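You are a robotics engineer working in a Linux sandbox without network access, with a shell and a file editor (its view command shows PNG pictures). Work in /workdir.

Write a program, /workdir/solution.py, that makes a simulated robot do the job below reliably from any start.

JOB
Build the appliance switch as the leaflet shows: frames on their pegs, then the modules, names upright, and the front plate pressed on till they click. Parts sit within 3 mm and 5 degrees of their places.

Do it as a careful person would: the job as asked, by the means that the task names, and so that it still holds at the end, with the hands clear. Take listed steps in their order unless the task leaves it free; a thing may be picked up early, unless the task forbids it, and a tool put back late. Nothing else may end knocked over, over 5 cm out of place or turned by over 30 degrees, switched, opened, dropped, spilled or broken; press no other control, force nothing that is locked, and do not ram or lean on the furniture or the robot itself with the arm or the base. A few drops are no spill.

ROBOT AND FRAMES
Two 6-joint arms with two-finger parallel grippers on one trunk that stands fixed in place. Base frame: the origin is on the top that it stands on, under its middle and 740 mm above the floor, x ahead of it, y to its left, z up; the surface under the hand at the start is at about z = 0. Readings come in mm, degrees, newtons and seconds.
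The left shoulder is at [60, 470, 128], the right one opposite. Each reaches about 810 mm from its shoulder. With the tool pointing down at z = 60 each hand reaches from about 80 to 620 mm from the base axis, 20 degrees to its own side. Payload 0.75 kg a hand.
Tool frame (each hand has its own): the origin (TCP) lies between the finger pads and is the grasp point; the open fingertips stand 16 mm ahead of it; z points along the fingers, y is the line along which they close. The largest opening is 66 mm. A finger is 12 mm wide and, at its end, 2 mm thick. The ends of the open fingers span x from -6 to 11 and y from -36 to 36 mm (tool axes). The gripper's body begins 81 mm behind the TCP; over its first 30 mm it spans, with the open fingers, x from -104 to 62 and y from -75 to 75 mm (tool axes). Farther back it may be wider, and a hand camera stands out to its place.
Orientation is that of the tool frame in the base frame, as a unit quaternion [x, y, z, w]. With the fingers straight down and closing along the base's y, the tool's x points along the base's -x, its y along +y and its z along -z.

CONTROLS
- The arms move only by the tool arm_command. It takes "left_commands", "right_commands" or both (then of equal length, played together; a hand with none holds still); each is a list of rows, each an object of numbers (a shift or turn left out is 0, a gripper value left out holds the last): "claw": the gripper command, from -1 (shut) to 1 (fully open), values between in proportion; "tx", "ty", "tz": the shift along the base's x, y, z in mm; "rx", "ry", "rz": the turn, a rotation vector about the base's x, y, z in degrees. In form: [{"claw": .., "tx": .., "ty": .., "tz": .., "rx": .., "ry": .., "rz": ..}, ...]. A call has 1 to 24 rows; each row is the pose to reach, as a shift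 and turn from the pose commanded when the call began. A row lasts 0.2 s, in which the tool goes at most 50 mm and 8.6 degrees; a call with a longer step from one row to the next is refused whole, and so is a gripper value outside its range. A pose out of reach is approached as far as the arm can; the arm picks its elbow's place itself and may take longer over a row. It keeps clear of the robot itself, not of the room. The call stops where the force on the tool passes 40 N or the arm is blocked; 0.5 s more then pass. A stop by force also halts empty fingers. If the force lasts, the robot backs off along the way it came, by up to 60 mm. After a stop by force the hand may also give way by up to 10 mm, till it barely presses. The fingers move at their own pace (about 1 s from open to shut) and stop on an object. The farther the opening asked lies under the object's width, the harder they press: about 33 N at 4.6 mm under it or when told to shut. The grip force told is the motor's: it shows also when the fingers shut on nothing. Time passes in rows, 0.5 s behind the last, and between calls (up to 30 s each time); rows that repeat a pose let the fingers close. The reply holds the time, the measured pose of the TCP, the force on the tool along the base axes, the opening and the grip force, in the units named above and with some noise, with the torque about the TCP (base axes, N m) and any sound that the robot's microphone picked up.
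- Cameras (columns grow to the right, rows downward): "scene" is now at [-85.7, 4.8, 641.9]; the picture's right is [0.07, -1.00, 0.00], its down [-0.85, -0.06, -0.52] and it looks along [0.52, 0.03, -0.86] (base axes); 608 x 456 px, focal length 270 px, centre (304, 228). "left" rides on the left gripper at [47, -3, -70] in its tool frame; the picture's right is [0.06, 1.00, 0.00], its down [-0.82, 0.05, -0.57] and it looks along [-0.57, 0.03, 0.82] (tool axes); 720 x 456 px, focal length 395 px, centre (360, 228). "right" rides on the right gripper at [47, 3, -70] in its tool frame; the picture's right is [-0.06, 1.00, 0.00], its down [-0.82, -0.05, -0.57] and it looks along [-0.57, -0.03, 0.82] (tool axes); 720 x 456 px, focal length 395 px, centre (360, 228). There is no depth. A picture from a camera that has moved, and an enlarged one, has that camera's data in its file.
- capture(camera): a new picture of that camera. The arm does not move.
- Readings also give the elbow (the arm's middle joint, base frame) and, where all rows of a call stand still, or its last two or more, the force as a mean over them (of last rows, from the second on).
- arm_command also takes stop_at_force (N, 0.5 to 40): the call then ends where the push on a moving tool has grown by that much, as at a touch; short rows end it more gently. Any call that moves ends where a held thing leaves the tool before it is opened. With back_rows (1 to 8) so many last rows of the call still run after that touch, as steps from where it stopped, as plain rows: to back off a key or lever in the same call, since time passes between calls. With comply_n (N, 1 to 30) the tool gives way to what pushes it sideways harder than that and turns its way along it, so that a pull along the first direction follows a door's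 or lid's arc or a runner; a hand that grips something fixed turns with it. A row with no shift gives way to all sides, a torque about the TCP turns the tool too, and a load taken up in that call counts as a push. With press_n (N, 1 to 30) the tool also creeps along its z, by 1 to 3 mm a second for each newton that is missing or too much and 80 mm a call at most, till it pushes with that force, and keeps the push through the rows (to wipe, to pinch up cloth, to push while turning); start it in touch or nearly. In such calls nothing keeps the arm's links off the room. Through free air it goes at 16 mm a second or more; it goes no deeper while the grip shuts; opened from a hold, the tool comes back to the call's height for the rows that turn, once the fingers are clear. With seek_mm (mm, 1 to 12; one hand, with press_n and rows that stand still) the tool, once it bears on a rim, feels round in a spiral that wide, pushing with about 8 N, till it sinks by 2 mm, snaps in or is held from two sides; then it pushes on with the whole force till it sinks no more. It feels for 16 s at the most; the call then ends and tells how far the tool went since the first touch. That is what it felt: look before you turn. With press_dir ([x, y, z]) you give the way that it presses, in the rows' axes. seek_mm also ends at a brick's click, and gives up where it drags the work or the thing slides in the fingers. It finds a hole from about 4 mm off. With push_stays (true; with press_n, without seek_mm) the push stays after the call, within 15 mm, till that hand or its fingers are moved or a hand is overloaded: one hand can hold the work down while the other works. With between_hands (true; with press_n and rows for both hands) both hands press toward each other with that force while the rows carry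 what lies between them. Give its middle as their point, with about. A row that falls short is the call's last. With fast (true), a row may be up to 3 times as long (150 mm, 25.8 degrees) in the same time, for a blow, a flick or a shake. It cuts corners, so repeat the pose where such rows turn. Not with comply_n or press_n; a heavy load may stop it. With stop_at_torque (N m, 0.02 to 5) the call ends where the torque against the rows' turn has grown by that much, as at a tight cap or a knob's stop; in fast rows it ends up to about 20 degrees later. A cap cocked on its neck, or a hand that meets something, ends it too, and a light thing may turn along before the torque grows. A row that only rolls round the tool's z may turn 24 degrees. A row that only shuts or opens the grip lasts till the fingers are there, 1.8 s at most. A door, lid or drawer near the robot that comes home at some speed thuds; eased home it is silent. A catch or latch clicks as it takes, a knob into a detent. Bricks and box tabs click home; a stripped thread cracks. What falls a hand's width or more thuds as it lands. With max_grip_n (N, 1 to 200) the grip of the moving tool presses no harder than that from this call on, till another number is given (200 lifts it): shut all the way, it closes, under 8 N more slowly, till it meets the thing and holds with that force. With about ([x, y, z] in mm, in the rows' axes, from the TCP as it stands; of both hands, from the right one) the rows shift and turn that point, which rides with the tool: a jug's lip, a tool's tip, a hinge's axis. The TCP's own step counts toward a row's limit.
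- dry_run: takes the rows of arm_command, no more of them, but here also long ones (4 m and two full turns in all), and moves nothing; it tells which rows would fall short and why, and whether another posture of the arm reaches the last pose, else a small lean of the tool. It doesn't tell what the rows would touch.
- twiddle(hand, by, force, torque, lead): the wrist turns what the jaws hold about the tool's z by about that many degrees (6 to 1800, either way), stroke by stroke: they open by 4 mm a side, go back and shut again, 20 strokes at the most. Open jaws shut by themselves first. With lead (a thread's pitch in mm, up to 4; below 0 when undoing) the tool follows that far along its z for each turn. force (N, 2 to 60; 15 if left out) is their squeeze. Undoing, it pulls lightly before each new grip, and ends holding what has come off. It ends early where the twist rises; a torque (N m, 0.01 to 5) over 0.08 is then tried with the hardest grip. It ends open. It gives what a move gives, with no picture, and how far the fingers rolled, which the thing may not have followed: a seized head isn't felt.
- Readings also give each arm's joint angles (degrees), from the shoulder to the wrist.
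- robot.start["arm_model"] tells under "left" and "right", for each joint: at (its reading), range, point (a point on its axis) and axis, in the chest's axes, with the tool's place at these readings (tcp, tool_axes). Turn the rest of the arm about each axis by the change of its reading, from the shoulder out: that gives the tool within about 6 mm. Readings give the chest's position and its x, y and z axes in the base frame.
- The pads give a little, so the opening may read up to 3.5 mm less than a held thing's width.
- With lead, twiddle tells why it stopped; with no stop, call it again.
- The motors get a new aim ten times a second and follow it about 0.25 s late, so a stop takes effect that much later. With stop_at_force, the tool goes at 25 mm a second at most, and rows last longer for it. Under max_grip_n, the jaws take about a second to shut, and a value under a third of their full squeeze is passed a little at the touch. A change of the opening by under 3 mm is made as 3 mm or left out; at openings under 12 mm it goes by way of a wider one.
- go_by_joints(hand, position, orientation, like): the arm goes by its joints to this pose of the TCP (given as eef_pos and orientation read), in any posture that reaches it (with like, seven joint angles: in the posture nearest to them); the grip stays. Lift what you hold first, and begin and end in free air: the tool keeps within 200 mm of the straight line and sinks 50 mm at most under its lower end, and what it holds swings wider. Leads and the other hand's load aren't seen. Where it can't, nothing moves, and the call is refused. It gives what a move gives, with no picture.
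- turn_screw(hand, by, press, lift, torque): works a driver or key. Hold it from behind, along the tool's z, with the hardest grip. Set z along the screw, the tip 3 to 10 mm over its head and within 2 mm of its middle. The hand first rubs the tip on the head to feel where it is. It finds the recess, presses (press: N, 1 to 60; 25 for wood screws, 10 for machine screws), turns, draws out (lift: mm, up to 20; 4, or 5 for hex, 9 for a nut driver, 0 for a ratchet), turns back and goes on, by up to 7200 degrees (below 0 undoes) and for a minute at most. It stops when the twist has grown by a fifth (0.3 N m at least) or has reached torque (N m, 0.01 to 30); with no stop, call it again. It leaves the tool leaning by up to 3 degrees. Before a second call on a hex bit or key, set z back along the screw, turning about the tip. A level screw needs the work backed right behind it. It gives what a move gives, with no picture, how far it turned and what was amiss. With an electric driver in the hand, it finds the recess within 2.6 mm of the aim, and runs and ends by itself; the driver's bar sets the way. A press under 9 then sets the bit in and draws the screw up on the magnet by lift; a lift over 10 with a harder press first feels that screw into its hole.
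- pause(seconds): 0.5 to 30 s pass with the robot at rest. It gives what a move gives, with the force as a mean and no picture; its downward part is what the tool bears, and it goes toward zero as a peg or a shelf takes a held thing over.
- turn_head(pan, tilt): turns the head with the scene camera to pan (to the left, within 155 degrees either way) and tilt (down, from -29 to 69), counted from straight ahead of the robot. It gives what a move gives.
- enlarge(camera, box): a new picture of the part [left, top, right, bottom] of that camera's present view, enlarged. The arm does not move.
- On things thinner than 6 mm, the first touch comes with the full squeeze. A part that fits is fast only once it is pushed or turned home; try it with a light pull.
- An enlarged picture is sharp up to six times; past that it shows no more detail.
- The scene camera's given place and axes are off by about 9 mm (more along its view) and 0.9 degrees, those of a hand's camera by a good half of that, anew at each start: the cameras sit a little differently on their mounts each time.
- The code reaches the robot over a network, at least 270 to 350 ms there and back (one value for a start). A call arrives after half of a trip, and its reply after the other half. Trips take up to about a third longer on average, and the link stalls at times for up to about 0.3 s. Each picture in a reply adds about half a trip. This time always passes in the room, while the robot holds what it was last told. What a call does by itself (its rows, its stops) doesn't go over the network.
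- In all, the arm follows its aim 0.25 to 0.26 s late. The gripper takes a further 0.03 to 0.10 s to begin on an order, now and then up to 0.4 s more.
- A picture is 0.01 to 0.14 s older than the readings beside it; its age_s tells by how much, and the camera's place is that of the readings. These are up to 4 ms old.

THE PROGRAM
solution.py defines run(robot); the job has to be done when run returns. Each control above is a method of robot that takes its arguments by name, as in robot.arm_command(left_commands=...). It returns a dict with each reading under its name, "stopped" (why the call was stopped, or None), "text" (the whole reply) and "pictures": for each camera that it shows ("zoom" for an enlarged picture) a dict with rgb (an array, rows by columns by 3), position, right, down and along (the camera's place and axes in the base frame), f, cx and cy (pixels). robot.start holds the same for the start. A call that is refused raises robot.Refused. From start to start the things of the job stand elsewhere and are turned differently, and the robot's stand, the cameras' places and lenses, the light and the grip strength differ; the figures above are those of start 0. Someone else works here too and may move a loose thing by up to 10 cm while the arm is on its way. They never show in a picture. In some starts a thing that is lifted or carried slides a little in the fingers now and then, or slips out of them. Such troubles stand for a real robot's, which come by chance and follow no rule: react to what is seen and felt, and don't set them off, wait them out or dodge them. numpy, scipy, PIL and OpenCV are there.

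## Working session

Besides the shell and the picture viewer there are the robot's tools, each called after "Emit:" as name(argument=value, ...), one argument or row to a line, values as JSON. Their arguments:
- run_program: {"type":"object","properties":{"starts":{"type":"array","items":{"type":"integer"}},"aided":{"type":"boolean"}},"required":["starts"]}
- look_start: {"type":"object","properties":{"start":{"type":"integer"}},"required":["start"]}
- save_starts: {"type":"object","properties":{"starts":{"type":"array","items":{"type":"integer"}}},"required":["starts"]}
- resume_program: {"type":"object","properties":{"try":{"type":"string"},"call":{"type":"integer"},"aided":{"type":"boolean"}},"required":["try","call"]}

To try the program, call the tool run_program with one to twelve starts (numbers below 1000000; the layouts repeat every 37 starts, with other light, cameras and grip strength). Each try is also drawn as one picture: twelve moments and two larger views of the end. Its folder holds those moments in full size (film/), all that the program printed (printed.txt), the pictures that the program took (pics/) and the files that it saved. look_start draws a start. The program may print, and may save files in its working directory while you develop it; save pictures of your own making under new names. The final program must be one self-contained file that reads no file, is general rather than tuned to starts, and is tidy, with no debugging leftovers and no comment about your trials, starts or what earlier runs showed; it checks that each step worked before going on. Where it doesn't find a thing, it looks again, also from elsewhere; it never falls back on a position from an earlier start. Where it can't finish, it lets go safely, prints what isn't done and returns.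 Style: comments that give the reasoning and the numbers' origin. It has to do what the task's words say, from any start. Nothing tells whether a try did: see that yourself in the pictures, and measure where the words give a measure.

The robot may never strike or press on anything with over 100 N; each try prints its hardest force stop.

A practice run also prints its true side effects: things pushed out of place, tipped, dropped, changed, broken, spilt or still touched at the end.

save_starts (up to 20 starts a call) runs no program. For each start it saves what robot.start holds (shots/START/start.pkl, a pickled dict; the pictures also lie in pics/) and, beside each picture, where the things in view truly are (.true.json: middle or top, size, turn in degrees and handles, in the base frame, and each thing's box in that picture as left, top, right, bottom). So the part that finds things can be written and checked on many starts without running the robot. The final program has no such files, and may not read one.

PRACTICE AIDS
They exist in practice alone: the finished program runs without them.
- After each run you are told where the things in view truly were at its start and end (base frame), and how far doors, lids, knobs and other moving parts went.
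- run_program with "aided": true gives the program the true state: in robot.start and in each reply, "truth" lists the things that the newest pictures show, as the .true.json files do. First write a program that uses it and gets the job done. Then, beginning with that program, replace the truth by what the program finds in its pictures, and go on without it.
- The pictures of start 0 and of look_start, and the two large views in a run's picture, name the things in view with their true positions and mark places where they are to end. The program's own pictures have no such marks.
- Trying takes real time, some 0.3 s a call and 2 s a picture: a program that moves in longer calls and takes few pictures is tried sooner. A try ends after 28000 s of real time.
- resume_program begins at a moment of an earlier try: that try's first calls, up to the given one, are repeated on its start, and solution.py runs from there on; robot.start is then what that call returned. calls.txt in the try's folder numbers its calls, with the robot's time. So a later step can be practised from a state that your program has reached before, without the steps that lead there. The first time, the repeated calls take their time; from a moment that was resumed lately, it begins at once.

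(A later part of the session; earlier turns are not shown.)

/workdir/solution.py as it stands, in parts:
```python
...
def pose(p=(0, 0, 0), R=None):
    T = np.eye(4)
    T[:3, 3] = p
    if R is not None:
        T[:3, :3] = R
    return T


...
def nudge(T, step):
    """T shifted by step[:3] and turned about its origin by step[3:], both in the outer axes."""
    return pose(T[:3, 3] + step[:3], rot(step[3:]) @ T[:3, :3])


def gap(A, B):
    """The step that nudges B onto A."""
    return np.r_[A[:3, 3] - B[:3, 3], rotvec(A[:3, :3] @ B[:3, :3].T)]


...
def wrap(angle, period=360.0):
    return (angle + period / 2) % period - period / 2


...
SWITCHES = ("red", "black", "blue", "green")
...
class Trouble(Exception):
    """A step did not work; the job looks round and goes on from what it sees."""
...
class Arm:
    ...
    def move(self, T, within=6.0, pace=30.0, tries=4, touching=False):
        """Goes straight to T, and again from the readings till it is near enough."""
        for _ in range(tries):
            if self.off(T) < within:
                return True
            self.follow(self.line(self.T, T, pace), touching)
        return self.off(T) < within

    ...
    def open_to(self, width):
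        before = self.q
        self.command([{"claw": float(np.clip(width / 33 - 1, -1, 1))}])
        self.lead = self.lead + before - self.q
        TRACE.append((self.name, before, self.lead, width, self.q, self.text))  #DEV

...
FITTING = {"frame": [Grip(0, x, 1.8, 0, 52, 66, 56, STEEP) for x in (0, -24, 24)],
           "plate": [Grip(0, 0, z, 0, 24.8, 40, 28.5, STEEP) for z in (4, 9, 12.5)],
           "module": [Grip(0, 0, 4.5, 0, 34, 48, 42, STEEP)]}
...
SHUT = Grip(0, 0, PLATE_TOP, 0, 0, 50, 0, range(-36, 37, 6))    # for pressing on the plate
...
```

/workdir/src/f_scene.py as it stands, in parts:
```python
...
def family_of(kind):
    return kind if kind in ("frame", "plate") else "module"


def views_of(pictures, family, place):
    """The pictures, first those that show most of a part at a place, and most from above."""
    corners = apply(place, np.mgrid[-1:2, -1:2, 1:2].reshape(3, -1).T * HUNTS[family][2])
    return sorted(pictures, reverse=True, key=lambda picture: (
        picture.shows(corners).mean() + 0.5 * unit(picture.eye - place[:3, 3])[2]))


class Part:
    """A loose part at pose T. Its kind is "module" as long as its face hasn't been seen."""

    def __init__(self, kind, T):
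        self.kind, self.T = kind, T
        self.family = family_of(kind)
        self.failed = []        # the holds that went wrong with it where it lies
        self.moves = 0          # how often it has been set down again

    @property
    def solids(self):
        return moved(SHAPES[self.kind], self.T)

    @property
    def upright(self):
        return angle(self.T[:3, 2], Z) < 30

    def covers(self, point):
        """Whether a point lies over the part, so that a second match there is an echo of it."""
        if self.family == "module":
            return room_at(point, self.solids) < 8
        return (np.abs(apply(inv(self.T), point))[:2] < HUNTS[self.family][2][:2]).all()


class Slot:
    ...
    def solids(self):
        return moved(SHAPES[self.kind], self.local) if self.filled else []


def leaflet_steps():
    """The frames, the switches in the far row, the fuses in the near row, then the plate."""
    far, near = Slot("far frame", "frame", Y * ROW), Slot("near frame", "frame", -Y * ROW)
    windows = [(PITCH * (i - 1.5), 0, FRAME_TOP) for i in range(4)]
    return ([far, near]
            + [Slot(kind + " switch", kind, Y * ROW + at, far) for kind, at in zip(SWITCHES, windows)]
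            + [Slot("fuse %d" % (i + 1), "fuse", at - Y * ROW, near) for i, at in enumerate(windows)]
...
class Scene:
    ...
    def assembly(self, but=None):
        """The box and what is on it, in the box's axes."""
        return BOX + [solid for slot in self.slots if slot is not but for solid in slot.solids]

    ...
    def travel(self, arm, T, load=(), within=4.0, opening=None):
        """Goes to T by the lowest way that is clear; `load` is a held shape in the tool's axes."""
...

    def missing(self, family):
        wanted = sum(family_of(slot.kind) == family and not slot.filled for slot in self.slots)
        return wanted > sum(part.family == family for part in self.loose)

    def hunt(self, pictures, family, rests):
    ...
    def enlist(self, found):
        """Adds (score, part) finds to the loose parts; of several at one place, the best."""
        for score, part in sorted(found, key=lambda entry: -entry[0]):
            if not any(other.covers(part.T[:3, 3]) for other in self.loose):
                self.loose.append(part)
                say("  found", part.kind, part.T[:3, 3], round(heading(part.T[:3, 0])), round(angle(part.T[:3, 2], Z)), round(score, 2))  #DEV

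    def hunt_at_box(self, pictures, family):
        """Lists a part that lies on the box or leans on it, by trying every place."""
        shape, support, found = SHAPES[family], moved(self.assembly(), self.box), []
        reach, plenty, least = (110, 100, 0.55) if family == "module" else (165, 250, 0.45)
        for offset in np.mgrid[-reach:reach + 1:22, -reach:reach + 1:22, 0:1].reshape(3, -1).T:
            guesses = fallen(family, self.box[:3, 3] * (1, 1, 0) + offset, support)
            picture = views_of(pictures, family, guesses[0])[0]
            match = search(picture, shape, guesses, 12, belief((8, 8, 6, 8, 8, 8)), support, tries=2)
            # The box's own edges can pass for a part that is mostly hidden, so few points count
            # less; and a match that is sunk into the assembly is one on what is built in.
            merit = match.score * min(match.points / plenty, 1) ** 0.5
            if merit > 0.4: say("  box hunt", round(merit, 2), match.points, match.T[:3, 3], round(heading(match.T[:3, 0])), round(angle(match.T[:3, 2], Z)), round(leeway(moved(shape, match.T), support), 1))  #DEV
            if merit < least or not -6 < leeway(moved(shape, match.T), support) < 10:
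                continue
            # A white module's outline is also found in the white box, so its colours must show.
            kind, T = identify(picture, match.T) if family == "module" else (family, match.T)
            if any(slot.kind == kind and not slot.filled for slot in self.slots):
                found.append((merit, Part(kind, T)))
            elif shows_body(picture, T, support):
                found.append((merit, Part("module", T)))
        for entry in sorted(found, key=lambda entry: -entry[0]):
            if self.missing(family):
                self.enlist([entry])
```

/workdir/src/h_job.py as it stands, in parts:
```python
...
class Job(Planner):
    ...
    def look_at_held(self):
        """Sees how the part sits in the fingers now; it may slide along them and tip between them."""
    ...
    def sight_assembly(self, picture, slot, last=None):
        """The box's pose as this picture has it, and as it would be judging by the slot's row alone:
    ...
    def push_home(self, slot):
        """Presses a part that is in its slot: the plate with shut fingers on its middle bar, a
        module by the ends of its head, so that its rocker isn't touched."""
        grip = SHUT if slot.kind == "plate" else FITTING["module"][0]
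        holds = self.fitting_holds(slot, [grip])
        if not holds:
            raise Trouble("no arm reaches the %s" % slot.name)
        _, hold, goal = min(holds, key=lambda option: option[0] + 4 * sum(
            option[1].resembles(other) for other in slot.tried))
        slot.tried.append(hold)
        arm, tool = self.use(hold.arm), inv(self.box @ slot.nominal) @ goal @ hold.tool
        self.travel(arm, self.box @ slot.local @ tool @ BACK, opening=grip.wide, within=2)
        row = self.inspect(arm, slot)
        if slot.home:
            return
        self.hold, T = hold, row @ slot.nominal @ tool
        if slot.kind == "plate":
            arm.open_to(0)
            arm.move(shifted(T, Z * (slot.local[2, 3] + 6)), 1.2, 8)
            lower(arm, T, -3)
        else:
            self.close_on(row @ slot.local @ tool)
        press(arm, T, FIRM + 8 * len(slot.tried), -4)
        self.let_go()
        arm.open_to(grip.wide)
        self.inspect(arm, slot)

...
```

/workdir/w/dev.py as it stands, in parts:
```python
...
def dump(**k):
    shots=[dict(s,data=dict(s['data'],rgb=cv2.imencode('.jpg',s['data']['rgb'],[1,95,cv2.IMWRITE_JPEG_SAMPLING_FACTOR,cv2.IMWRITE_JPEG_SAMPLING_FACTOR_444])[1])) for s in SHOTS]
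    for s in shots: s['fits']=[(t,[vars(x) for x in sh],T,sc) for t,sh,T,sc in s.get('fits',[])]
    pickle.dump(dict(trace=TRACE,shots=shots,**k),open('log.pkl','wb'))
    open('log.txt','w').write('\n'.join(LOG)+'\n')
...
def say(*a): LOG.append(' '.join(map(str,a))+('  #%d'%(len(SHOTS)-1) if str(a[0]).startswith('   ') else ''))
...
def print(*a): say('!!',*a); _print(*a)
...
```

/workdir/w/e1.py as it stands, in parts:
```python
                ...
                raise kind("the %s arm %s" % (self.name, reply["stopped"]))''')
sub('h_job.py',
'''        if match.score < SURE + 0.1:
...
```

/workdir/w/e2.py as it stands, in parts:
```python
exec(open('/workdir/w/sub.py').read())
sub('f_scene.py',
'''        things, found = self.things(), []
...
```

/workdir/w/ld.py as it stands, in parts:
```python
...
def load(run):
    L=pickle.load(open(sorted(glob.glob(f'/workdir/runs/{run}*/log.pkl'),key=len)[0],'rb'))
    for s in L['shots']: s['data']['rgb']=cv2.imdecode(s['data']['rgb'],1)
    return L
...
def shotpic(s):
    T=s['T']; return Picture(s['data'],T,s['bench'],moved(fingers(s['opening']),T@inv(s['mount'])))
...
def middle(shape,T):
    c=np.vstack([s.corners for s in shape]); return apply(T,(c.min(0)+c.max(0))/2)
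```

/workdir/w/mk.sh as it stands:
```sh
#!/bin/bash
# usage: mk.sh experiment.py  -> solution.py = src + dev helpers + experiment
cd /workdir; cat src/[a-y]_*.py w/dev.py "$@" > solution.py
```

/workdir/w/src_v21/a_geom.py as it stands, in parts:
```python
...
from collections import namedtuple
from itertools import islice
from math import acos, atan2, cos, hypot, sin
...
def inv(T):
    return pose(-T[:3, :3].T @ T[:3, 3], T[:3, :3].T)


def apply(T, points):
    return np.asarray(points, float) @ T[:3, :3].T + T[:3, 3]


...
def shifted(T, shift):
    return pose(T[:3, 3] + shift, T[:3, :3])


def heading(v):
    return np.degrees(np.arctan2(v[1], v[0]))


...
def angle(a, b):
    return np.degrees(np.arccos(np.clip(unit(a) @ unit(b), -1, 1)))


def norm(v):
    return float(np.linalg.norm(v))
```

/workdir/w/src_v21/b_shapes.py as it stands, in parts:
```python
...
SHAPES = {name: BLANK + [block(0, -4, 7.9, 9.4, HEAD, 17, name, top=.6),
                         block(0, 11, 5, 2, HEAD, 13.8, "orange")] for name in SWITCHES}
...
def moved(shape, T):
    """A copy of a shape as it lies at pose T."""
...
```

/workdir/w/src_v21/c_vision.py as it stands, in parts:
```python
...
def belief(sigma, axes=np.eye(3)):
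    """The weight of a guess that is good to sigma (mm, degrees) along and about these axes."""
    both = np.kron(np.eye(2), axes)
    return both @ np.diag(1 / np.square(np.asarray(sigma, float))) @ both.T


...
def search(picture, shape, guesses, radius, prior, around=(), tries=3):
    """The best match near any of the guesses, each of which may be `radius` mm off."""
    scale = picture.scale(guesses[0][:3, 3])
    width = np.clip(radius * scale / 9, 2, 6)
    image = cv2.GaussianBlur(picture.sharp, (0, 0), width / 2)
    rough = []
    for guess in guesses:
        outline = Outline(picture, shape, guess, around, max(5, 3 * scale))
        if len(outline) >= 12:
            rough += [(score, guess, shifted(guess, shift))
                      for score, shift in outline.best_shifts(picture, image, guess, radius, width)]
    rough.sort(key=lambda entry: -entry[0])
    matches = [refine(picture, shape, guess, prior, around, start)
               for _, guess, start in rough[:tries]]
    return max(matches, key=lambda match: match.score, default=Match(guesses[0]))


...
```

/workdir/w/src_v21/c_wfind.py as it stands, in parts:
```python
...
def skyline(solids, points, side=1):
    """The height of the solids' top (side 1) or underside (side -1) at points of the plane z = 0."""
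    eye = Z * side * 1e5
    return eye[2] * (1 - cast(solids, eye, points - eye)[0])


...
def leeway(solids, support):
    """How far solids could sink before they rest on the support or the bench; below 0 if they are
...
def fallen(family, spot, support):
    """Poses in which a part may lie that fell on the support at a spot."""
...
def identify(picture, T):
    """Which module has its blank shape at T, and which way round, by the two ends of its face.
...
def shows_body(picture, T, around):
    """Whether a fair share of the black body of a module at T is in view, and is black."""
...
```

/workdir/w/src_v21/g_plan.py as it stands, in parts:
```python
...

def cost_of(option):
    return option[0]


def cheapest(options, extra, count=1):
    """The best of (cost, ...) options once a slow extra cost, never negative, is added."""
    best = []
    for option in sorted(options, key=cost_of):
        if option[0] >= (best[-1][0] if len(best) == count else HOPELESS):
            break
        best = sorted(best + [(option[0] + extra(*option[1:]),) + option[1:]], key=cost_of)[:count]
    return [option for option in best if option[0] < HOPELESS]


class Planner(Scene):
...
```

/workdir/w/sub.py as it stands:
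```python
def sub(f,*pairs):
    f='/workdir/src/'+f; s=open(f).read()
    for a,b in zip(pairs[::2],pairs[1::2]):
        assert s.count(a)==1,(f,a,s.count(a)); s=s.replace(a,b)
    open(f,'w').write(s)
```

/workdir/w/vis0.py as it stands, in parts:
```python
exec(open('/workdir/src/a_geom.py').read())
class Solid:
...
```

```bash
cd /workdir && grep -v "box hunt" runs/024_start63/log.txt | sed -n '/^near frame/,/^red switch/p' | cut -c1-170 | head -90
```

```text
near frame : frame [145.7  97.1   0.4] direct (0.2, 'right', 180, 6) shift None call 79 shot 36
   part 0.87 554 [ 0.4  0.8 -0.9 -0.9 -0.1 -0.2]  #36
     at grasp [ 0.3  0.3  0.1  0.1 -0.1 -0.1] F [-1.7, -6.6, -1.2] o66.1 c88 
     shut [ 0.4  2.3  0.3  0.6 -0.2  0.1] F [3.1, 12.1, 2.3] o50.8 c89 
   held 0.79 [-1.5 -0.   0.   0.3 -0.4 -0. ]  #37
   held 0.6 [ 0.3  0.1 -0.9 -0.1  0.9  0.1]  #38
   box 0.74 550 [ 0.2 -0.   0.3  0.1  0.1  0. ]  #38
!! near frame: the right arm stopped: stopped in row 7 (right hand): the held thing left the tool; the commanded pose is now the measured one
  found plate [330.1 386.3   0.7] 52 0 0.82
  found fuse [ 153.  -225.6   24.2] 89 0 0.89
  found red [ 377.4 -352.    24.5] -77 1 0.89
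  found fuse [ 206.5 -348.4   24.6] 65 0 0.88
  found module [ 236.  -201.    15.4] -87 81 0.88
  found green [ 378.7 -281.6   24.4] -104 0 0.87
  found black [ 344.5 -202.8   24.9] -83 0 0.86
  found fuse [ 297.2 -278.7   24.5] 120 1 0.79
  found frame [261.3 -60.7  45. ] 90 1 0.66
near frame : frame [261.3 -60.7  45. ] direct None shift None call 120 shot 55
!! near frame: no hold was found for the frame
  found plate [333.  386.    1.1] 52 0 0.81
  found fuse [ 152.7 -226.2   25.2] 89 1 0.93
  found black [ 344.1 -203.7   25.5] -83 1 0.9
  found green [ 378.4 -282.2   24.8] -104 0 0.89
  found fuse [ 298.2 -278.8   24.1] 119 0 0.86
  found fuse [ 206.4 -348.5   24.4] 65 0 0.84
  found module [ 338.1 -411.5   14.3] 77 84 0.83
  found red [ 377.2 -352.6   24.8] -77 0 0.82
  found frame [ 261.6 -111.    45.1] 90 1 0.72
near frame : frame [ 261.6 -111.    45.1] direct (9.1, 'right', 0, -18) shift (10.5, 'right', 52, 0, -18, array([ 412., -460.]), -150) call 138 shot 71
   anew frame 0.0 0.4  #71
   part 0.4 491 [-0.1 -1.2  0.   1.1  0.4 -0.1]  #71
!! near frame: the frame is no longer where it was
  found plate [333.3 385.3   1.3] 52 0 0.86
  found fuse [ 206.4 -349.1   24.6] 65 1 0.91
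  found fuse [ 153.7 -226.6   24.6] 89 0 0.9
  found red [ 377.1 -353.5   25.1] -77 0 0.89
  found fuse [ 298.8 -279.7   24.5] 120 0 0.89
  found green [ 379.2 -283.1   24.2] -103 1 0.85
  found module [ 338.7 -412.3   13.4] 74 83 0.83
  found black [ 344.2 -205.    23. ] -83 1 0.81
  found frame [261.4 -61.   45.7] 90 0 0.84
near frame : frame [261.4 -61.   45.7] direct (57.7, 'right', 180, -12) shift (58.6, 'right', 52, 180, -12, array([124.,  80.]), -120) call 157 shot 87
   anew frame 0.0 0.68  #87
   part 0.68 563 [-0.6 -0.5 -0.5 -0.7 -0.1  0.2]  #87
     at grasp [-1.5  1.6  0.9  0.2 -0.   0.2] F [-1.1, -0.3, 2.8] o65.8 c163 
     shut [ 0.7  0.7  0.   0.1 -0.1  0. ] F [-1.9, -2.8, 4.0] o50.8 c164 
   held 0.61 [-0.7 -0.1 -0.5  0.4  0.3  0.2]  #88
   held 0.61 [-0.  -0.   0.1  0.1 -0.   0.1]  #89
   box 0.64 530 [ 0.6  0.2  0.3  0.2  0.6 -0.2]  #89
   held 0.58 [ 0.   0.1 -0.  -0.1  0.  -0. ]  #90
   box 0.57 711 [ 0.5  0.1  0.5  0.2  0.4 -0.1]  #90
     aligned [-0.7  0.5 10.3  0.1  0.1 -0.2] F [-0.6, -2.6, -0.9] o50.8 c175 
     down [-0.5  0.   5.7 -0.  -0.1 -0.1] F [0.4, 0.6, 2.0] o50.8 c176 
     down [-0.1  0.2  1.9 -0.  -0.  -0.1] F [-0.4, 0.5, 2.6] o50.8 c177 
     down [ 0.5  0.  -0.9 -0.1 -0.1  0.1] F [-1.9, 0.8, 5.4] o50.8 c178 
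   box 0.65 819 [ 0.4  0.3  0.1  0.2  0.5 -0.1]  #91
   placed 0.67 571 [ 0.1 -0.4 -0.4  0.6 -0.2  0.1] False  #91
  found plate [330.4 386.7   0.8] 52 0 0.83
  found green [ 378.5 -281.6   24.7] -104 0 0.88
  found fuse [ 152.8 -225.4   24.5] 89 0 0.88
  found red [ 377.2 -351.9   24.7] -77 1 0.87
  found black [ 344.4 -203.    24.7] -84 0 0.86
  found module [ 236.1 -201.    15.2] -86 81 0.86
  found fuse [ 206.7 -347.9   25.3] 65 1 0.83
  found fuse [ 297.1 -278.6   24.4] 119 1 0.79
  found fuse [ 216.9 -104.5   70.4] 0 6 0.6
red switch : fuse [ 216.9 -104.5   70.4] direct None shift (0.6, 'right', 45, 0, 0, array([ 160., -100.]), 0) call 202 shot 108
```

```bash
cd /workdir && nproc && cat > w/t51.py <<'E'
exec(open('/workdir/w/ld.py').read())
import re
cases=[]
for d in sorted(glob.glob('runs/02[0-6]_*')):
    run=d.split('/')[1]
    try: L=load(run+'/')
    except Exception as e:
        try: L=pickle.load(open(d+'/log.pkl','rb')); [s['data'].__setitem__('rgb',cv2.imdecode(s['data']['rgb'],1)) for s in L['shots']]
        except Exception as e: print(run,e); continue
    S=L['shots']
    if not any(s.get('truth') for s in S): continue
    i=0;groups=[]
    while i<len(S):
        j=i
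        while j<len(S) and not S[j]['fits'] and S[j]['opening']>60: j+=1
        if j-i>=13 and i>8: groups.append((i,j))
        i=max(j,i+1)
    for i,j in groups:
        # split groups that hold several surveys: keep the last 16
        i=max(i,j-16)
        th={}
        for s in S[i:j]:
            t=s['truth']; t=t['things'] if isinstance(t,dict) and 'things' in t else t
            if isinstance(t,dict): t=[x for v in t.values() for x in (v['things'] if isinstance(v,dict) else v)]
            for x in t or []: th[x['name'],tuple(np.round(np.array(x['centre'])/4))]=x
        slots=leaflet_steps(); filled=[]; on=[]
        for x in th.values():
            c=apply(inv(L['box']),x['centre'])
            if 'leaflet' in x['name']: continue
            fam='frame' if 'frame' in x['name'] else 'plate' if 'plate' in x['name'] else 'module'
            k=[n for n,s in enumerate(slots) if family_of(s.kind)==fam and norm(c[:2]-s.nominal[:2,3])<6 and 0<c[2]<9]
            if k: filled+=k
            elif abs(c[0])<165 and abs(c[1])<165 and x['centre'][2]>24: on.append((fam,x['name'],x['centre'],x['yaw'],x['tilt']))
        filled=sorted(set(filled))
        if run.startswith(('025','026')): filled=list(range(10))
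        print(run,i,j,filled,on)
        cases.append(dict(run=run,i=i,j=j,filled=filled,on=on,box=L['box'],leaflet=L['leaflet'],shots=[{k:(dict(v,rgb=cv2.imencode('.png',v['rgb'])[1]) if k=='data' else v) for k,v in s.items() if k!='truth'} for s in S[i:j]]))
pickle.dump(cases,open('w/cases.pkl','wb'))
E
python3 w/t51.py 2>&1 | cut -c1-220
```

```text
2
022_start0 [Errno 2] No such file or directory: 'runs/022_start0/log.pkl'
023_start62 97 113 [0, 1] [('module', 'red switch module', [279.0, 19.0, 66.0], -64.0, 84), ('module', 'blue switch module', [251.0, -22.0, 74.0], -94.0, 0)]
024_start62 47 63 [0, 1] [('module', 'red switch module', [263.0, -6.0, 74.0], -87.0, 0)]
024_start62 79 95 [0, 1, 2, 3] [('module', 'blue switch module', [286.0, -25.0, 74.0], -81.0, 0)]
024_start63 55 71 [0, 1] []
024_start63 72 87 [0, 1] []
024_start63 92 108 [0, 1] []
024_start63 140 156 [0, 1, 2, 3] []
024_start63 181 197 [0, 1, 2, 3, 5] [('module', 'fuse module', [270.0, -83.0, 72.0], 94.0, 0)]
024_start64 46 62 [0, 1] [('module', 'red switch module', [322.0, -29.0, 66.0], -132.0, 86)]
024_start64 136 152 [0, 1, 3, 4, 5] [('module', 'red switch module', [328.0, -3.0, 66.0], -67.0, 84), ('module', 'fuse module', [243.0, -20.0, 72.0], -99.0, 0)]
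024_start64 167 183 [0, 1, 3, 4, 5, 6, 7] [('module', 'fuse module', [273.0, -100.0, 72.0], 99.0, 0)]
024_start66 65 81 [0, 1, 2, 3] [('module', 'blue switch module', [298.0, 17.0, 74.0], -97.0, 0)]
024_start66 104 120 [0, 1, 2, 3, 4, 5] []
024_start66 133 149 [0, 1, 2, 3, 4, 5, 6, 7] [('module', 'fuse module', [270.0, 28.0, 72.0], -92.0, 50)]
024_start66 153 169 [0, 1, 2, 3, 4, 5, 6, 7] []
025_start61 21 36 [0, 1, 2, 3, 4, 5, 6, 7, 8, 9] [('plate', 'brass front plate', [276.0, 124.0, 43.0], -76.0, 30)]
025_start61 139 155 [0, 1, 2, 3, 4, 5, 6, 7, 8, 9] [('plate', 'brass front plate', [292.0, 70.0, 66.0], -83.0, 11)]
026_start61 21 36 [0, 1, 2, 3, 4, 5, 6, 7, 8, 9] [('plate', 'brass front plate', [274.0, 124.0, 43.0], -80.0, 30)]
026_start61 37 53 [0, 1, 2, 3, 4, 5, 6, 7, 8, 9] [('plate', 'brass front plate', [273.0, 125.0, 43.0], -80.0, 30)]
026_start61 55 71 [0, 1, 2, 3, 4, 5, 6, 7, 8, 9] [('plate', 'brass front plate', [293.0, 64.0, 67.0], -79.0, 11)]
026_start61 72 87 [0, 1, 2, 3, 4, 5, 6, 7, 8, 9] [('plate', 'brass front plate', [293.0, 64.0, 67.0], -79.0, 11)]
026_start61 88 104 [0, 1, 2, 3, 4, 5, 6, 7, 8, 9] [('plate', 'brass front plate', [293.0, 64.0, 67.0], -79.0, 11)]
026_start61 105 121 [0, 1, 2, 3, 4, 5, 6, 7, 8, 9] [('plate', 'brass front plate', [293.0, 64.0, 67.0], -79.0, 11)]
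026_start61 122 137 [0, 1, 2, 3, 4, 5, 6, 7, 8, 9] [('plate', 'brass front plate', [293.0, 64.0, 67.0], -79.0, 11)]
026_start61 154 170 [0, 1, 2, 3, 4, 5, 6, 7, 8, 9] [('plate', 'brass front plate', [293.0, 64.0, 67.0], -79.0, 11)]
026_start61 171 186 [0, 1, 2, 3, 4, 5, 6, 7, 8, 9] [('plate', 'brass front plate', [293.0, 64.0, 67.0], -79.0, 11)]
026_start61 187 203 [0, 1, 2, 3, 4, 5, 6, 7, 8, 9] [('plate', 'brass front plate', [293.0, 64.0, 67.0], -79.0, 11)]
```

```bash
cd /workdir && cat > w/t52.py <<'E'
import os; os.environ['OMP_NUM_THREADS']='1'; os.environ['OPENBLAS_NUM_THREADS']='1'
exec(open('/workdir/w/ld.py').read())
cv2.setNumThreads(1)
from multiprocessing import Pool
cases=pickle.load(open('w/cases.pkl','rb'))
for c in cases:
    c['family']=c['on'][0][0] if c['on'] else 'module'
    if c['run']=='024_start63' and c['i']<80: c['filled']=[0]; c['family']='frame'; c['on']=[('frame','',apply(c['box'],(0,-30,4)),0,0)]
cases=[c for c in cases if not(c['run']=='026_start61' and c['i']>110)]
def scene(c):
    S=Planner.__new__(Planner); S.slots=leaflet_steps(); S.loose=[]; S.box=c['box']; S.leaflet=c['leaflet']
    for i in c['filled']: S.slots[i].filled=S.slots[i].home=True
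    return S,[shotpic(dict(s,data=dict(s['data'],rgb=cv2.imdecode(s['data']['rgb'],1)))) for s in c['shots']]
def one(c):
    S,pictures=scene(c); family=c['family']; out=[]
    shape, support = SHAPES[family], moved(S.assembly(), S.box)
    reach, plenty = (110, 100) if family == "module" else (165, 250)
    for offset in np.mgrid[-reach:reach + 1:22, -reach:reach + 1:22, 0:1].reshape(3, -1).T:
        guesses = fallen(family, S.box[:3, 3] * (1, 1, 0) + offset, support)
        picture = views_of(pictures, family, guesses[0])[0]
        match = search(picture, shape, guesses, 12, belief((8, 8, 6, 8, 8, 8)), support, tries=2)
        merit = match.score * min(match.points / plenty, 1) ** 0.5
        if merit>0.4: out.append((merit,match.score,match.points,match.T,pictures.index(picture)))
    return out
if __name__=='__main__':
    with Pool(2) as p: R=p.map(one,cases,1)
    pickle.dump(R,open('w/cands.pkl','wb'))
E
time python3 w/t52.py
```

```text
Still running in the background as job /tmp/bash_jobs.1000/4460f47b9535 (pid 2616).
```

```bash
cd /workdir && cat > w/t53.py <<'E'
exec(open('/workdir/w/t52.py').read().split("def one")[0])
R=pickle.load(open('w/cands.pkl','rb'))
def gaps(solids,support):
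    corners = np.vstack([solid.corners for solid in solids])
    (x0, y0, _), (x1, y1, _) = corners.min(0), corners.max(0)
    plan = np.mgrid[x0:x1:3, y0:y1:3, 0:1].reshape(3, -1).T
    g = skyline(solids, plan, -1) - np.maximum(skyline(support, plan), 0)
    return g[g<1000]
for c,cands in zip(cases,R):
    S,pictures=scene(c); family=c['family']; shape, support = SHAPES[family], moved(S.assembly(), S.box)
    plenty=100 if family=='module' else 250
    print(c['run'],c['i'],family,[o[2] for o in c['on']])
    done=[]
    for merit,score,n,T,k in sorted(cands,key=lambda e:-e[0]):
        g=gaps(moved(shape,T),support); lw=np.percentile(g,5)
        d=min([norm(middle(shape,T)-o[2]) for o in c['on']]+[999])
        if merit<(0.5 if family=='module' else 0.45) and d>12 or lw<-9 or g.min()>10: continue
        if any(norm(T[:3,3]-q)<5 for q in done): continue
        done.append(T[:3,3])
        others=[p for p in views_of(pictures,family,T) if angle(p.eye-T[:3,3],pictures[k].eye-T[:3,3])>12][:3]
        ms=[search(p,shape,[T],10,belief((8,8,6,3,3,3)),support,tries=2) for p in others]
        kind=identify(pictures[k],T)[0] if family=='module' else ''
        print('   %s m%.2f n%d lw%.0f min%.0f'%('TRUE ' if d<9 else 'near ' if d<16 else 'false',merit,n,lw,g.min()),T[:3,3].round(),kind,family=='module' and shows_body(pictures[k],T,support),' '.join('%.2f(%d)'%(m.score*min(m.points/plenty,1)**.5,norm((m.T-T)[:3,3])) for m in ms))
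E
echo
```

```text
(no output)
```

```bash
cd /workdir && time python3 w/t53.py > w/t53.txt 2>&1; wc -l w/t53.txt; awk '/^0/{n=0;print;next} /TRUE|near/{print;next} {if(n++<3)print}' w/t53.txt | cut -c1-130
```

```text
193 w/t53.txt
023_start62 97 module [[279.0, 19.0, 66.0], [251.0, -22.0, 74.0]]
   TRUE  m0.84 n122 lw2 min2 [250. -23.  78.] blue False 0.00(0) 0.00(0) 0.00(0)
   TRUE  m0.65 n61 lw2 min1 [276.  20.  67.] module True 0.64(0) 0.34(1) 0.00(0)
   false m0.61 n114 lw2 min1 [244.  29.  79.] module False 0.48(9) 0.00(0) 0.00(0)
   false m0.60 n119 lw-3 min-3 [244.  20.  73.] module False 0.42(2) 0.00(0) 0.00(0)
   false m0.60 n96 lw7 min5 [203. -18.  75.] module False 0.00(0) 0.00(0) 0.00(0)
024_start62 47 module [[263.0, -6.0, 74.0]]
   TRUE  m0.88 n117 lw3 min3 [260.  -8.  79.] red False 0.76(3) 0.82(2) 0.78(3)
   false m0.69 n107 lw2 min2 [254. -68.  79.] module False 0.32(11) 0.18(12) 0.17(10)
   false m0.65 n115 lw-2 min-7 [273.  25.  70.] module False 0.39(6) 0.36(12) 0.13(10)
   false m0.54 n182 lw-1 min-4 [207.  44.  70.] module False 0.41(7) 0.27(20) 0.40(11)
   TRUE  m0.44 n95 lw-0 min-4 [251.  -8.  72.] module False 0.24(2) 0.22(3) 0.28(3)
024_start62 79 module [[286.0, -25.0, 74.0]]
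   TRUE  m0.82 n105 lw2 min2 [283. -26.  78.] blue False 0.74(1) 0.69(1) 0.66(2)
   false m0.67 n88 lw-1 min-6 [250.  49.  86.] module False 0.38(11) 0.25(4) 0.14(3)
   false m0.60 n125 lw-5 min-6 [250.  27.  87.] module False 0.24(14) 0.41(12) 0.40(9)
   false m0.54 n131 lw11 min3 [194.  12.  75.] module False 0.41(10) 0.29(9) 0.00(0)
024_start63 55 frame [array([261.17, -61.23,  50.  ])]
   false m0.72 n346 lw-1 min-1 [ 262. -111.   45.]  False 0.41(1) 0.34(9) 0.45(10)
   false m0.64 n200 lw-4 min-8 [ 308. -125.   47.]  False 0.17(3) 0.20(10) 0.20(10)
   false m0.63 n171 lw-7 min-15 [355. -87.  39.]  False 0.42(5) 0.65(14) 0.15(8)
024_start63 72 frame [array([261.17, -61.23,  50.  ])]
   TRUE  m0.84 n460 lw-0 min-8 [261. -61.  46.]  False 0.73(1) 0.74(1) 0.71(1)
   false m0.75 n207 lw-0 min-5 [ 294. -158.   21.]  False 0.11(7) 0.08(9) 0.20(10)
   false m0.68 n392 lw-1 min-1 [ 261. -111.   45.]  False 0.39(1) 0.34(9) 0.45(6)
   false m0.60 n173 lw-8 min-16 [354. -89.  39.]  False 0.62(11) 0.35(9) 0.19(4)
024_start63 92 module []
   false m0.72 n116 lw3 min3 [ 317. -114.   78.] module False 0.38(4) 0.50(13) 0.25(8)
   false m0.72 n118 lw0 min-2 [257. -81.  75.] module False 0.56(6) 0.39(8) 0.49(8)
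   false m0.71 n106 lw-5 min-6 [ 325. -114.   69.] module False 0.52(8) 0.28(4) 0.65(13)
024_start63 140 module []
   false m0.82 n120 lw-8 min-9 [311. -41.  85.] black False 0.54(11) 0.51(10) 0.38(7)
   false m0.79 n99 lw4 min3 [301.  -3.  80.] module False 0.44(8) 0.51(8) 0.56(14)
   false m0.74 n113 lw4 min-3 [322. -82.  73.] module False 0.53(6) 0.57(13) 0.53(11)
024_start63 181 module [[270.0, -83.0, 72.0]]
   TRUE  m0.94 n146 lw2 min2 [270. -85.  78.] fuse False 0.88(1) 0.85(1) 0.83(1)
   false m0.74 n138 lw-5 min-8 [310. -85.  85.] module False 0.53(5) 0.24(5) 0.25(6)
   false m0.70 n113 lw-8 min-9 [299. -30.  84.] red False 0.26(9) 0.39(14) 0.47(18)
   false m0.63 n125 lw-7 min-8 [ 227. -122.   68.] module False 0.27(5) 0.28(6) 0.19(8)
   near  m0.60 n158 lw3 min3 [259. -86.  79.] module False 0.88(12) 0.85(12) 0.83(11)
   near  m0.57 n143 lw3 min2 [280. -84.  79.] black False 0.88(8) 0.85(8) 0.82(9)
024_start64 46 module [[322.0, -29.0, 66.0]]
   TRUE  m0.80 n91 lw1 min1 [321. -26.  66.] module True 0.75(1) 0.73(1) 0.62(1)
   false m0.73 n97 lw-3 min-3 [ 300. -123.   73.] module False 0.28(1) 0.36(16) 0.23(7)
   false m0.55 n97 lw3 min1 [ 316. -112.   76.] module False 0.32(11) 0.36(8) 0.16(10)
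   false m0.52 n148 lw11 min4 [243. -79.  76.] module False 0.38(13) 0.38(9) 0.46(17)
024_start64 136 module [[328.0, -3.0, 66.0], [243.0, -20.0, 72.0]]
   TRUE  m0.71 n69 lw1 min1 [325.  -0.  67.] module True 0.43(1) 0.52(1) 0.64(1)
   near  m0.71 n158 lw9 min8 [233. -18.  84.] module False 0.76(6) 0.76(12) 0.69(7)
   false m0.68 n100 lw10 min8 [293. -53.  87.] module False 0.51(6) 0.56(8) 0.38(6)
   false m0.61 n89 lw1 min1 [242.   1.  78.] module False 0.21(11) 0.36(5) 0.21(10)
   false m0.53 n94 lw10 min10 [361. -99.  77.] module False 0.43(7) 0.10(10) 0.14(7)
024_start64 167 module [[273.0, -100.0, 72.0]]
   false m0.73 n93 lw7 min7 [ 299. -124.   83.] module False 0.33(16) 0.30(6) 0.07(7)
   false m0.68 n96 lw1 min-0 [ 230. -123.   76.] module False 0.18(10) 0.38(4) 0.38(15)
   false m0.66 n105 lw-3 min-7 [294. -53.  87.] black False 0.38(11) 0.31(2) 0.42(16)
   near  m0.53 n86 lw3 min-0 [276. -93.  77.] module False 0.47(18) 0.50(6) 0.48(10)
024_start66 65 module [[298.0, 17.0, 74.0]]
   TRUE  m0.92 n99 lw1 min1 [292.  15.  77.] blue False 0.79(2) 0.82(2) 0.82(2)
   false m0.80 n125 lw-6 min-8 [306.  63.  86.] black False 0.54(11) 0.23(5) 0.41(21)
   false m0.64 n118 lw-9 min-10 [227.  98.  67.] module False 0.17(5) 0.33(14) 0.43(19)
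   false m0.62 n97 lw-5 min-6 [306.  43.  86.] module False 0.54(10) 0.42(14) 0.38(3)
   TRUE  m0.60 n115 lw2 min0 [301.  14.  78.] blue False 0.82(6) 0.79(6) 0.82(7)
024_start66 104 module []
   false m0.79 n100 lw-3 min-5 [299. -19.  74.] module False 0.38(10) 0.37(12) 0.56(24)
   false m0.64 n97 lw6 min3 [308.  31.  95.] module False 0.64(9) 0.42(10) 0.58(16)
   false m0.64 n100 lw4 min4 [292.  58.  84.] module False 0.50(19) 0.48(7) 0.49(5)
024_start66 133 module [[270.0, 28.0, 72.0]]
   TRUE  m0.87 n114 lw1 min1 [264.  29.  75.] fuse True 0.69(5) 0.74(1) 0.61(10)
   false m0.81 n111 lw-6 min-7 [306.  41.  86.] module False 0.41(6) 0.44(8) 0.42(6)
   false m0.80 n134 lw-6 min-7 [305.  60.  87.] module False 0.59(2) 0.32(8) 0.34(7)
   false m0.64 n115 lw-5 min-6 [227. 100.  71.] module False 0.24(5) 0.33(10) 0.26(3)
024_start66 153 module []
   false m0.84 n115 lw-6 min-8 [306.  61.  85.] module False 0.46(10) 0.56(6) 0.22(4)
   false m0.79 n86 lw-6 min-6 [234. 102.  70.] module False 0.32(8) 0.41(33) 0.25(8)
   false m0.77 n139 lw-8 min-9 [307.  44.  85.] module False 0.48(12) 0.53(7) 0.37(7)
025_start61 21 plate [[276.0, 124.0, 43.0]]
   TRUE  m0.76 n322 lw4 min-1 [271. 121.  37.]  False 0.72(1) 0.75(2) 0.74(2)
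   false m0.47 n520 lw-1 min-4 [259.  16.  55.]  False 0.22(6) 0.15(8) 0.08(7)
025_start61 139 plate [[292.0, 70.0, 66.0]]
   TRUE  m0.71 n409 lw8 min-0 [291.  68.  57.]  False 0.61(0) 0.73(1) 0.53(2)
   false m0.64 n257 lw4 min-9 [252.  -3.  56.]  False 0.14(10) 0.10(2) 0.11(11)
026_start61 21 plate [[274.0, 124.0, 43.0]]
   TRUE  m0.75 n315 lw4 min-1 [270. 121.  36.]  False 0.71(1) 0.76(2) 0.77(2)
   near  m0.58 n332 lw11 min3 [264. 115.  45.]  False 0.72(10) 0.76(10) 0.77(11)
   false m0.47 n525 lw-1 min-4 [259.  17.  56.]  False 0.21(6) 0.18(11) 0.07(9)
026_start61 37 plate [[273.0, 125.0, 43.0]]
   TRUE  m0.83 n397 lw4 min-0 [272. 122.  36.]  False 0.72(1) 0.75(2) 0.74(2)
   false m0.45 n388 lw12 min3 [277.  99.  50.]  False 0.32(5) 0.32(1) 0.40(2)
026_start61 55 plate [[293.0, 64.0, 67.0]]
   false m0.78 n372 lw13 min8 [301. -43.  48.]  False 0.12(9) 0.10(6) 0.12(6)
   false m0.72 n264 lw-6 min-14 [384. -52.  28.]  False 0.04(1) 0.06(1) 0.03(8)
   false m0.71 n336 lw15 min4 [320. -30.  52.]  False 0.06(4) 0.08(6) 0.10(6)
   TRUE  m0.67 n566 lw10 min1 [291.  62.  60.]  False 0.51(2) 0.55(0) 0.61(1)
026_start61 72 plate [[293.0, 64.0, 67.0]]
   false m0.78 n312 lw-8 min-17 [318. -73.  26.]  False 0.04(1) 0.04(4) 0.05(7)
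   TRUE  m0.66 n396 lw10 min1 [290.  63.  60.]  False 0.60(1) 0.61(0) 0.68(1)
   TRUE  m0.49 n452 lw-0 min-7 [293.  63.  55.]  False 0.39(5) 0.33(5) 0.38(4)
026_start61 88 plate [[293.0, 64.0, 67.0]]
   false m0.77 n354 lw4 min-3 [322. -53.  38.]  False 0.11(9) 0.10(8) 0.06(11)
   false m0.72 n261 lw-6 min-14 [384. -52.  28.]  False 0.07(3) 0.07(6) 0.12(11)
   false m0.69 n340 lw14 min4 [320. -31.  52.]  False 0.06(4) 0.07(6) 0.03(2)
   TRUE  m0.68 n570 lw11 min1 [290.  62.  60.]  False 0.62(1) 0.67(0) 0.64(3)
026_start61 105 plate [[293.0, 64.0, 67.0]]
   false m0.73 n293 lw-4 min-11 [362. -53.  30.]  False 0.06(3) 0.06(10) 0.04(5)
   false m0.71 n336 lw14 min3 [319. -30.  52.]  False 0.06(5) 0.07(10) 0.09(5)
   TRUE  m0.66 n560 lw11 min1 [291.  62.  60.]  False 0.51(2) 0.54(1) 0.62(1)
real	0m37.015s
user	0m36.633s
sys	0m0.323s
```

```bash
cd /workdir && cat > w/e3.py <<'E'
exec(open('/workdir/w/sub.py').read())
s=open('/workdir/src/f_scene.py').read()
i=s.index('    def hunt_at_box')
s=s[:i]+'''    def hunt_at_box(self, pictures, family):
        """Lists a part that lies on the box or leans on it, by trying its slots and every place."""
        shape, support, found = SHAPES[family], moved(self.assembly(), self.box), []
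        reach = 110 if family == "module" else 165
        spots = np.mgrid[-reach:reach + 1:22, -reach:reach + 1:22, 0:1].reshape(3, -1).T
        groups = [[shifted(self.box @ slot.nominal, Z * lift) for lift in (0, 8)]
                  for slot in self.vacant(family)]
        groups += [fallen(family, self.box[:3, 3] * (1, 1, 0) + spot, support) for spot in spots]
        for guesses in groups:
            merit, picture, T = confirmed(pictures, family, guesses, support)
            if merit > 0.4: say("  box hunt", round(merit, 2), T[:3, 3], round(heading(T[:3, 0])), round(angle(T[:3, 2], Z)), round(leeway(moved(shape, T), support), 1))  #DEV
            # A match that is sunk into the assembly is one on what is built in.
            if merit < 0.5 or leeway(moved(shape, T), support) < -6:
                continue
            # A white module's outline is also found in the white box, so its colours must show.
            kind, T = identify(picture, T) if family == "module" else (family, T)
            if any(slot.kind == kind for slot in self.vacant(family)):
                found.append((merit, Part(kind, T)))
            elif shows_body(picture, T, support):
                found.append((merit, Part("module", T)))
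        for entry in sorted(found, key=lambda entry: -entry[0]):
            if self.missing(family):
                self.enlist([entry])
'''
open('/workdir/src/f_scene.py','w').write(s)
sub('f_scene.py',
'''    def missing(self, family):
        wanted = sum(family_of(slot.kind) == family and not slot.filled for slot in self.slots)
        return wanted > sum(part.family == family for part in self.loose)
''','''    def vacant(self, family):
        return [slot for slot in self.slots if family_of(slot.kind) == family and not slot.filled]

    def missing(self, family):
        return len(self.vacant(family)) > sum(part.family == family for part in self.loose)
''',
'''class Part:
''','''def confirmed(pictures, family, guesses, support):
    """(merit, picture, pose) of a part near the guesses that pictures from two sides agree on.

    In one picture the box's own edges can pass for a part, but not at the same place in another.
    """
    plenty = 100 if family == "module" else 250     # outline points; fewer count for less
    sights, place = [], guesses[0][:3, 3]
    for picture in views_of(pictures, family, guesses[0]):
        if all(angle(picture.eye - place, other.eye - place) > 12 for _, other, _ in sights):
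            match = search(picture, SHAPES[family], guesses, 12, belief((8,) * 6), support, tries=2)
            sights.append((match.score * min(match.points / plenty, 1) ** 0.5, picture, match.T))
            guesses = [sights[0][2]]
        if sights[0][0] < 0.45 or len(sights) == 4:
            break
    sights.sort(key=merit_of, reverse=True)
    pairs = [(worse[0],) + better[1:] for better, worse in combinations(sights, 2)
             if norm((better[2] - worse[2])[:3, 3]) < 4]
    return max(pairs, key=merit_of, default=(0, None, None))


class Part:
''')
sub('a_geom.py','import islice','import combinations, islice')
s=open('/workdir/src/f_scene.py').read().replace('merit_of','first').replace('key=lambda entry: -entry[0]','key=first, reverse=True'); open('/workdir/src/f_scene.py','w').write(s)
E
python3 w/e3.py
cat > w/e4.py <<'E'
exec(open('/workdir/w/sub.py').read())
import re
s=open('/workdir/src/g_plan.py').read()
s=s.replace('''def cost_of(option):
    return option[0]


''','').replace('key=cost_of','key=rating'); open('/workdir/src/g_plan.py','w').write(s)
s=open('/workdir/src/f_scene.py').read().replace('key=first','key=rating'); open('/workdir/src/f_scene.py','w').write(s)
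sub('c_vision.py','rough.sort(key=lambda entry: -entry[0])','rough.sort(key=rating, reverse=True)')
sub('a_geom.py','''def norm(v):
    return float(np.linalg.norm(v))
''','''def norm(v):
    return float(np.linalg.norm(v))


def rating(option):
    """Options are tuples that begin with their cost or their merit."""
    return option[0]
''')
E
python3 w/e4.py; grep -n "cost_of" src/*.py
cat > w/t54.py <<'E'
exec(open('/workdir/w/t52.py').read().split("def one")[0])
R=pickle.load(open('w/cands.pkl','rb'))
def one(k):
    c,cands=cases[k],R[k]
    S,pictures=scene(c); family=c['family']; shape, support = SHAPES[family], moved(S.assembly(), S.box)
    out=['%s %d %s %s'%(c['run'],c['i'],family,[o[2] for o in c['on']])]
    groups=[[shifted(S.box @ slot.nominal, Z * lift) for lift in (0, 8)] for slot in S.vacant(family)]+[[e[3]] for e in cands if e[0]>0.44]
    res=[]
    for g in groups:
        merit,p,T=confirmed(pictures,family,g,support)
        if merit>0.4: res.append((merit,p,T))
    done=[]
    for merit,p,T in sorted(res,key=rating,reverse=True):
        lw=leeway(moved(shape,T),support); d=min([norm(middle(shape,T)-o[2]) for o in c['on']]+[999])
        if lw<-8 or any(norm(T[:3,3]-q)<5 for q in done): continue
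        done.append(T[:3,3])
        kind=identify(p,T)[0] if family=='module' else family; body=family=='module' and shows_body(p,T,support)
        ok=merit>.5 and lw>-6 and(body or any(s.kind==kind for s in S.vacant(family)))
        out.append('   %s %s m%.2f lw%.0f %s %s %s'%('TRUE ' if d<9 else 'near ' if d<16 else 'false','ACCEPT' if ok else '      ',merit,lw,T[:3,3].round(),kind,body))
    return '\n'.join(out)
with Pool(2) as p: print('\n'.join(p.map(one,range(len(cases)),1)))
E
time python3 w/t54.py
```

```text
023_start62 97 module [[279.0, 19.0, 66.0], [251.0, -22.0, 74.0]]
   TRUE  ACCEPT m0.64 lw2 [276.  20.  67.] module True
024_start62 47 module [[263.0, -6.0, 74.0]]
   TRUE  ACCEPT m0.82 lw3 [260.  -8.  79.] red False
024_start62 79 module [[286.0, -25.0, 74.0]]
   TRUE  ACCEPT m0.74 lw2 [283. -26.  78.] blue False
024_start63 55 frame [array([261.17, -61.23,  50.  ])]
   TRUE  ACCEPT m0.74 lw-0 [262. -61.  46.] frame False
   false        m0.63 lw-8 [321. -62.  46.] frame False
   false        m0.53 lw-8 [361. -61.  38.] frame False
024_start63 72 frame [array([261.17, -61.23,  50.  ])]
   TRUE  ACCEPT m0.73 lw-0 [261. -61.  46.] frame False
   false        m0.63 lw-8 [321. -61.  46.] frame False
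024_start63 92 module []
   false        m0.51 lw12 [320. -35.  75.] module False
   false        m0.44 lw-1 [251. -78.  76.] module False
024_start63 140 module []
   false        m0.55 lw12 [245. -62.  76.] module False
   false        m0.41 lw-0 [314. -80.  74.] module False
024_start63 181 module [[270.0, -83.0, 72.0]]
   TRUE  ACCEPT m0.88 lw2 [270. -85.  78.] fuse False
024_start64 46 module [[322.0, -29.0, 66.0]]
   TRUE  ACCEPT m0.74 lw1 [321. -26.  66.] module True
024_start64 136 module [[328.0, -3.0, 66.0], [243.0, -20.0, 72.0]]
   TRUE  ACCEPT m0.75 lw1 [243. -18.  77.] fuse False
024_start64 167 module [[273.0, -100.0, 72.0]]
   TRUE  ACCEPT m0.65 lw2 [ 272. -100.   78.] fuse False
   near  ACCEPT m0.65 lw12 [ 269. -100.   88.] fuse False
024_start66 65 module [[298.0, 17.0, 74.0]]
   TRUE  ACCEPT m0.82 lw1 [292.  15.  77.] blue False
024_start66 104 module []
024_start66 133 module [[270.0, 28.0, 72.0]]
   TRUE  ACCEPT m0.82 lw2 [264.  29.  75.] fuse True
   false        m0.53 lw-7 [300.  60.  85.] module False
024_start66 153 module []
   false        m0.59 lw-8 [301.  60.  84.] module False
   false        m0.40 lw-6 [265.  67.  78.] fuse True
025_start61 21 plate [[276.0, 124.0, 43.0]]
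   TRUE  ACCEPT m0.76 lw4 [275. 121.  37.] plate False
025_start61 139 plate [[292.0, 70.0, 66.0]]
   TRUE  ACCEPT m0.71 lw7 [291.  67.  57.] plate False
026_start61 21 plate [[274.0, 124.0, 43.0]]
   TRUE  ACCEPT m0.71 lw4 [270. 121.  36.] plate False
026_start61 37 plate [[273.0, 125.0, 43.0]]
   TRUE  ACCEPT m0.75 lw4 [272. 122.  36.] plate False
026_start61 55 plate [[293.0, 64.0, 67.0]]
   TRUE  ACCEPT m0.61 lw10 [291.  62.  60.] plate False
026_start61 72 plate [[293.0, 64.0, 67.0]]
   TRUE  ACCEPT m0.66 lw11 [290.  62.  60.] plate False
026_start61 88 plate [[293.0, 64.0, 67.0]]
   TRUE  ACCEPT m0.67 lw11 [290.  62.  60.] plate False
026_start61 105 plate [[293.0, 64.0, 67.0]]
   TRUE  ACCEPT m0.62 lw11 [291.  62.  60.] plate False
real	0m40.800s
user	1m18.056s
sys	0m0.911s
```

```bash
cd /workdir && cat > w/e5.py <<'E'
exec(open('/workdir/w/sub.py').read())
sub('f_scene.py',
'''        return moved(SHAPES[self.kind], self.local) if self.filled else []
''','''        return moved(SHAPES[self.kind], self.local) if self.filled else []

    def contains(self, kind, local):
        """Whether a part at a pose in the box's axes is this slot's and lies in it, home or not."""
        off = gap(local, self.nominal)
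        turn = wrap(heading(local[:3, 0]), 360 if kind in SWITCHES else 180)
        return (kind == self.kind and norm(off[:2]) < 5 and off[2] < 18 and abs(turn) < 5
                and angle(local[:3, 2], Z) < 15)
''',
'''        """Adds (score, part) finds to the loose parts; of several at one place, the best."""
        for score, part in sorted(found, key=rating, reverse=True):
            if not any(other.covers(part.T[:3, 3]) for other in self.loose):
''','''        """Adds (score, part) finds to the loose parts; of several at one place, the best. A part
        that has fallen into its own slot is left there, to be checked and pressed home."""
        for score, part in sorted(found, key=rating, reverse=True):
            local = inv(self.box) @ part.T
            slot = next((slot for slot in self.slots if slot.contains(part.kind, local)), None)
            if slot is not None:
                if not slot.filled:
                    slot.filled, slot.local = True, pose((*slot.nominal[:2, 3], local[2, 3]))
                    say("  fell into", slot.name, local[:3, 3])  #DEV
            elif not any(other.covers(part.T[:3, 3]) for other in self.loose):
''')
sub('h_job.py',
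'''        """Presses a part that is in its slot: the plate with shut fingers on its middle bar, a
        module by the ends of its head, so that its rocker isn't touched."""
        grip = SHUT if slot.kind == "plate" else FITTING["module"][0]
''','''        """Checks a part that is in its slot and presses it: the plate with shut fingers on its
        middle bar, a module by the ends of its head, so that its rocker isn't touched."""
        grip = SHUT if slot.kind == "plate" else FITTING[family_of(slot.kind)][0]
''')
E
python3 w/e5.py
cat > w/x_dropplate.py <<'E'
DONE=[]
def sabotage(job,slot,goal):
    if slot.kind!="plate" or len(DONE)>=3: return
    off=[(5,25,35,0,0,12),(-12,-8,40,0,0,-4),(0,0,24,0,0,0)][len(DONE)]
    DONE.append(1); arm=job.hold.arm
    T=nudge(goal,np.array(off,float))
    if len(DONE)==3:
        job.travel(arm,shifted(T,Z*20)@inv(job.held),job.load,2); box,row=job.sight_assembly(job.look_at_held(),slot)
        T=shifted(row@inv(job.box)@goal,Z*20); arm.move(T@inv(job.held),0.8,8)
    else: job.travel(arm,T@inv(job.held),job.load)
    arm.open_to(34); say("DROP",T[:3,3],heading(T[:3,0]),len(SHOTS)); raise Trouble("test drop")
E
bash w/mk.sh w/x_dropplate.py && python3 -c "import ast;ast.parse(open('solution.py').read())"
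```

```text
(no output)
```

Emit:
resume_program(
  try="021_start61",
  call=603,
  aided=true,
)

```text
start 61: the program ran to its end; ended at 1963 s after 285 calls; force stops 0; side effects: none; picture: runs/027_start61/film.png
truly, at the start (base frame, mm): grid frame middle [160.0, 281.0, 4.0], turned -77.0 degrees; grid frame middle [244.0, 231.0, 12.0], turned -89.0 degrees; red switch module middle [426.0, -230.0, 20.0], turned -97.0 degrees; fuse module middle [217.0, -106.0, 18.0], turned -72.0 degrees; black switch module middle [343.0, -121.0, 12.0], turned 65.0 degrees; fuse module middle [242.0, -157.0, 18.0], turned -93.0 degrees; blue switch module middle [373.0, -323.0, 12.0], turned -49.0 degrees; fuse module middle [184.0, -225.0, 18.0], turned -78.0 degrees; green switch module middle [443.0, -127.0, 20.0], turned -62.0 degrees; fuse module middle [215.0, -311.0, 18.0], turned -125.0 degrees; brass front plate middle [263.0, 478.0, 8.0], turned -65.0 degrees; grid switch leaflet middle [546.0, 139.0, 133.0], turned -98.0 degrees
truly, at the end (base frame, mm): red switch module middle [319.0, 77.0, 52.0], turned -90.0 degrees; fuse module middle [261.0, 78.0, 50.0], turned -90.0 degrees; black switch module middle [319.0, 52.0, 52.0], turned -90.0 degrees; fuse module middle [260.0, 52.0, 51.0], turned -90.0 degrees; blue switch module middle [319.0, 27.0, 52.0], turned -90.0 degrees; fuse module middle [260.0, 27.0, 51.0], turned -90.0 degrees; green switch module middle [320.0, 2.0, 52.0], turned -90.0 degrees; fuse module middle [260.0, 2.0, 51.0], turned -90.0 degrees; brass front plate middle [290.0, 40.0, 54.0], turned -90.0 degrees; grid switch leaflet middle [546.0, 139.0, 133.0], turned -98.0 degrees
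front plate: test drop
front plate: the left arm stopped in row 4 (left hand): the held thing left the tool; the commanded pose is now the measured one
front plate: test drop
front plate: test drop
The switch is built.
```

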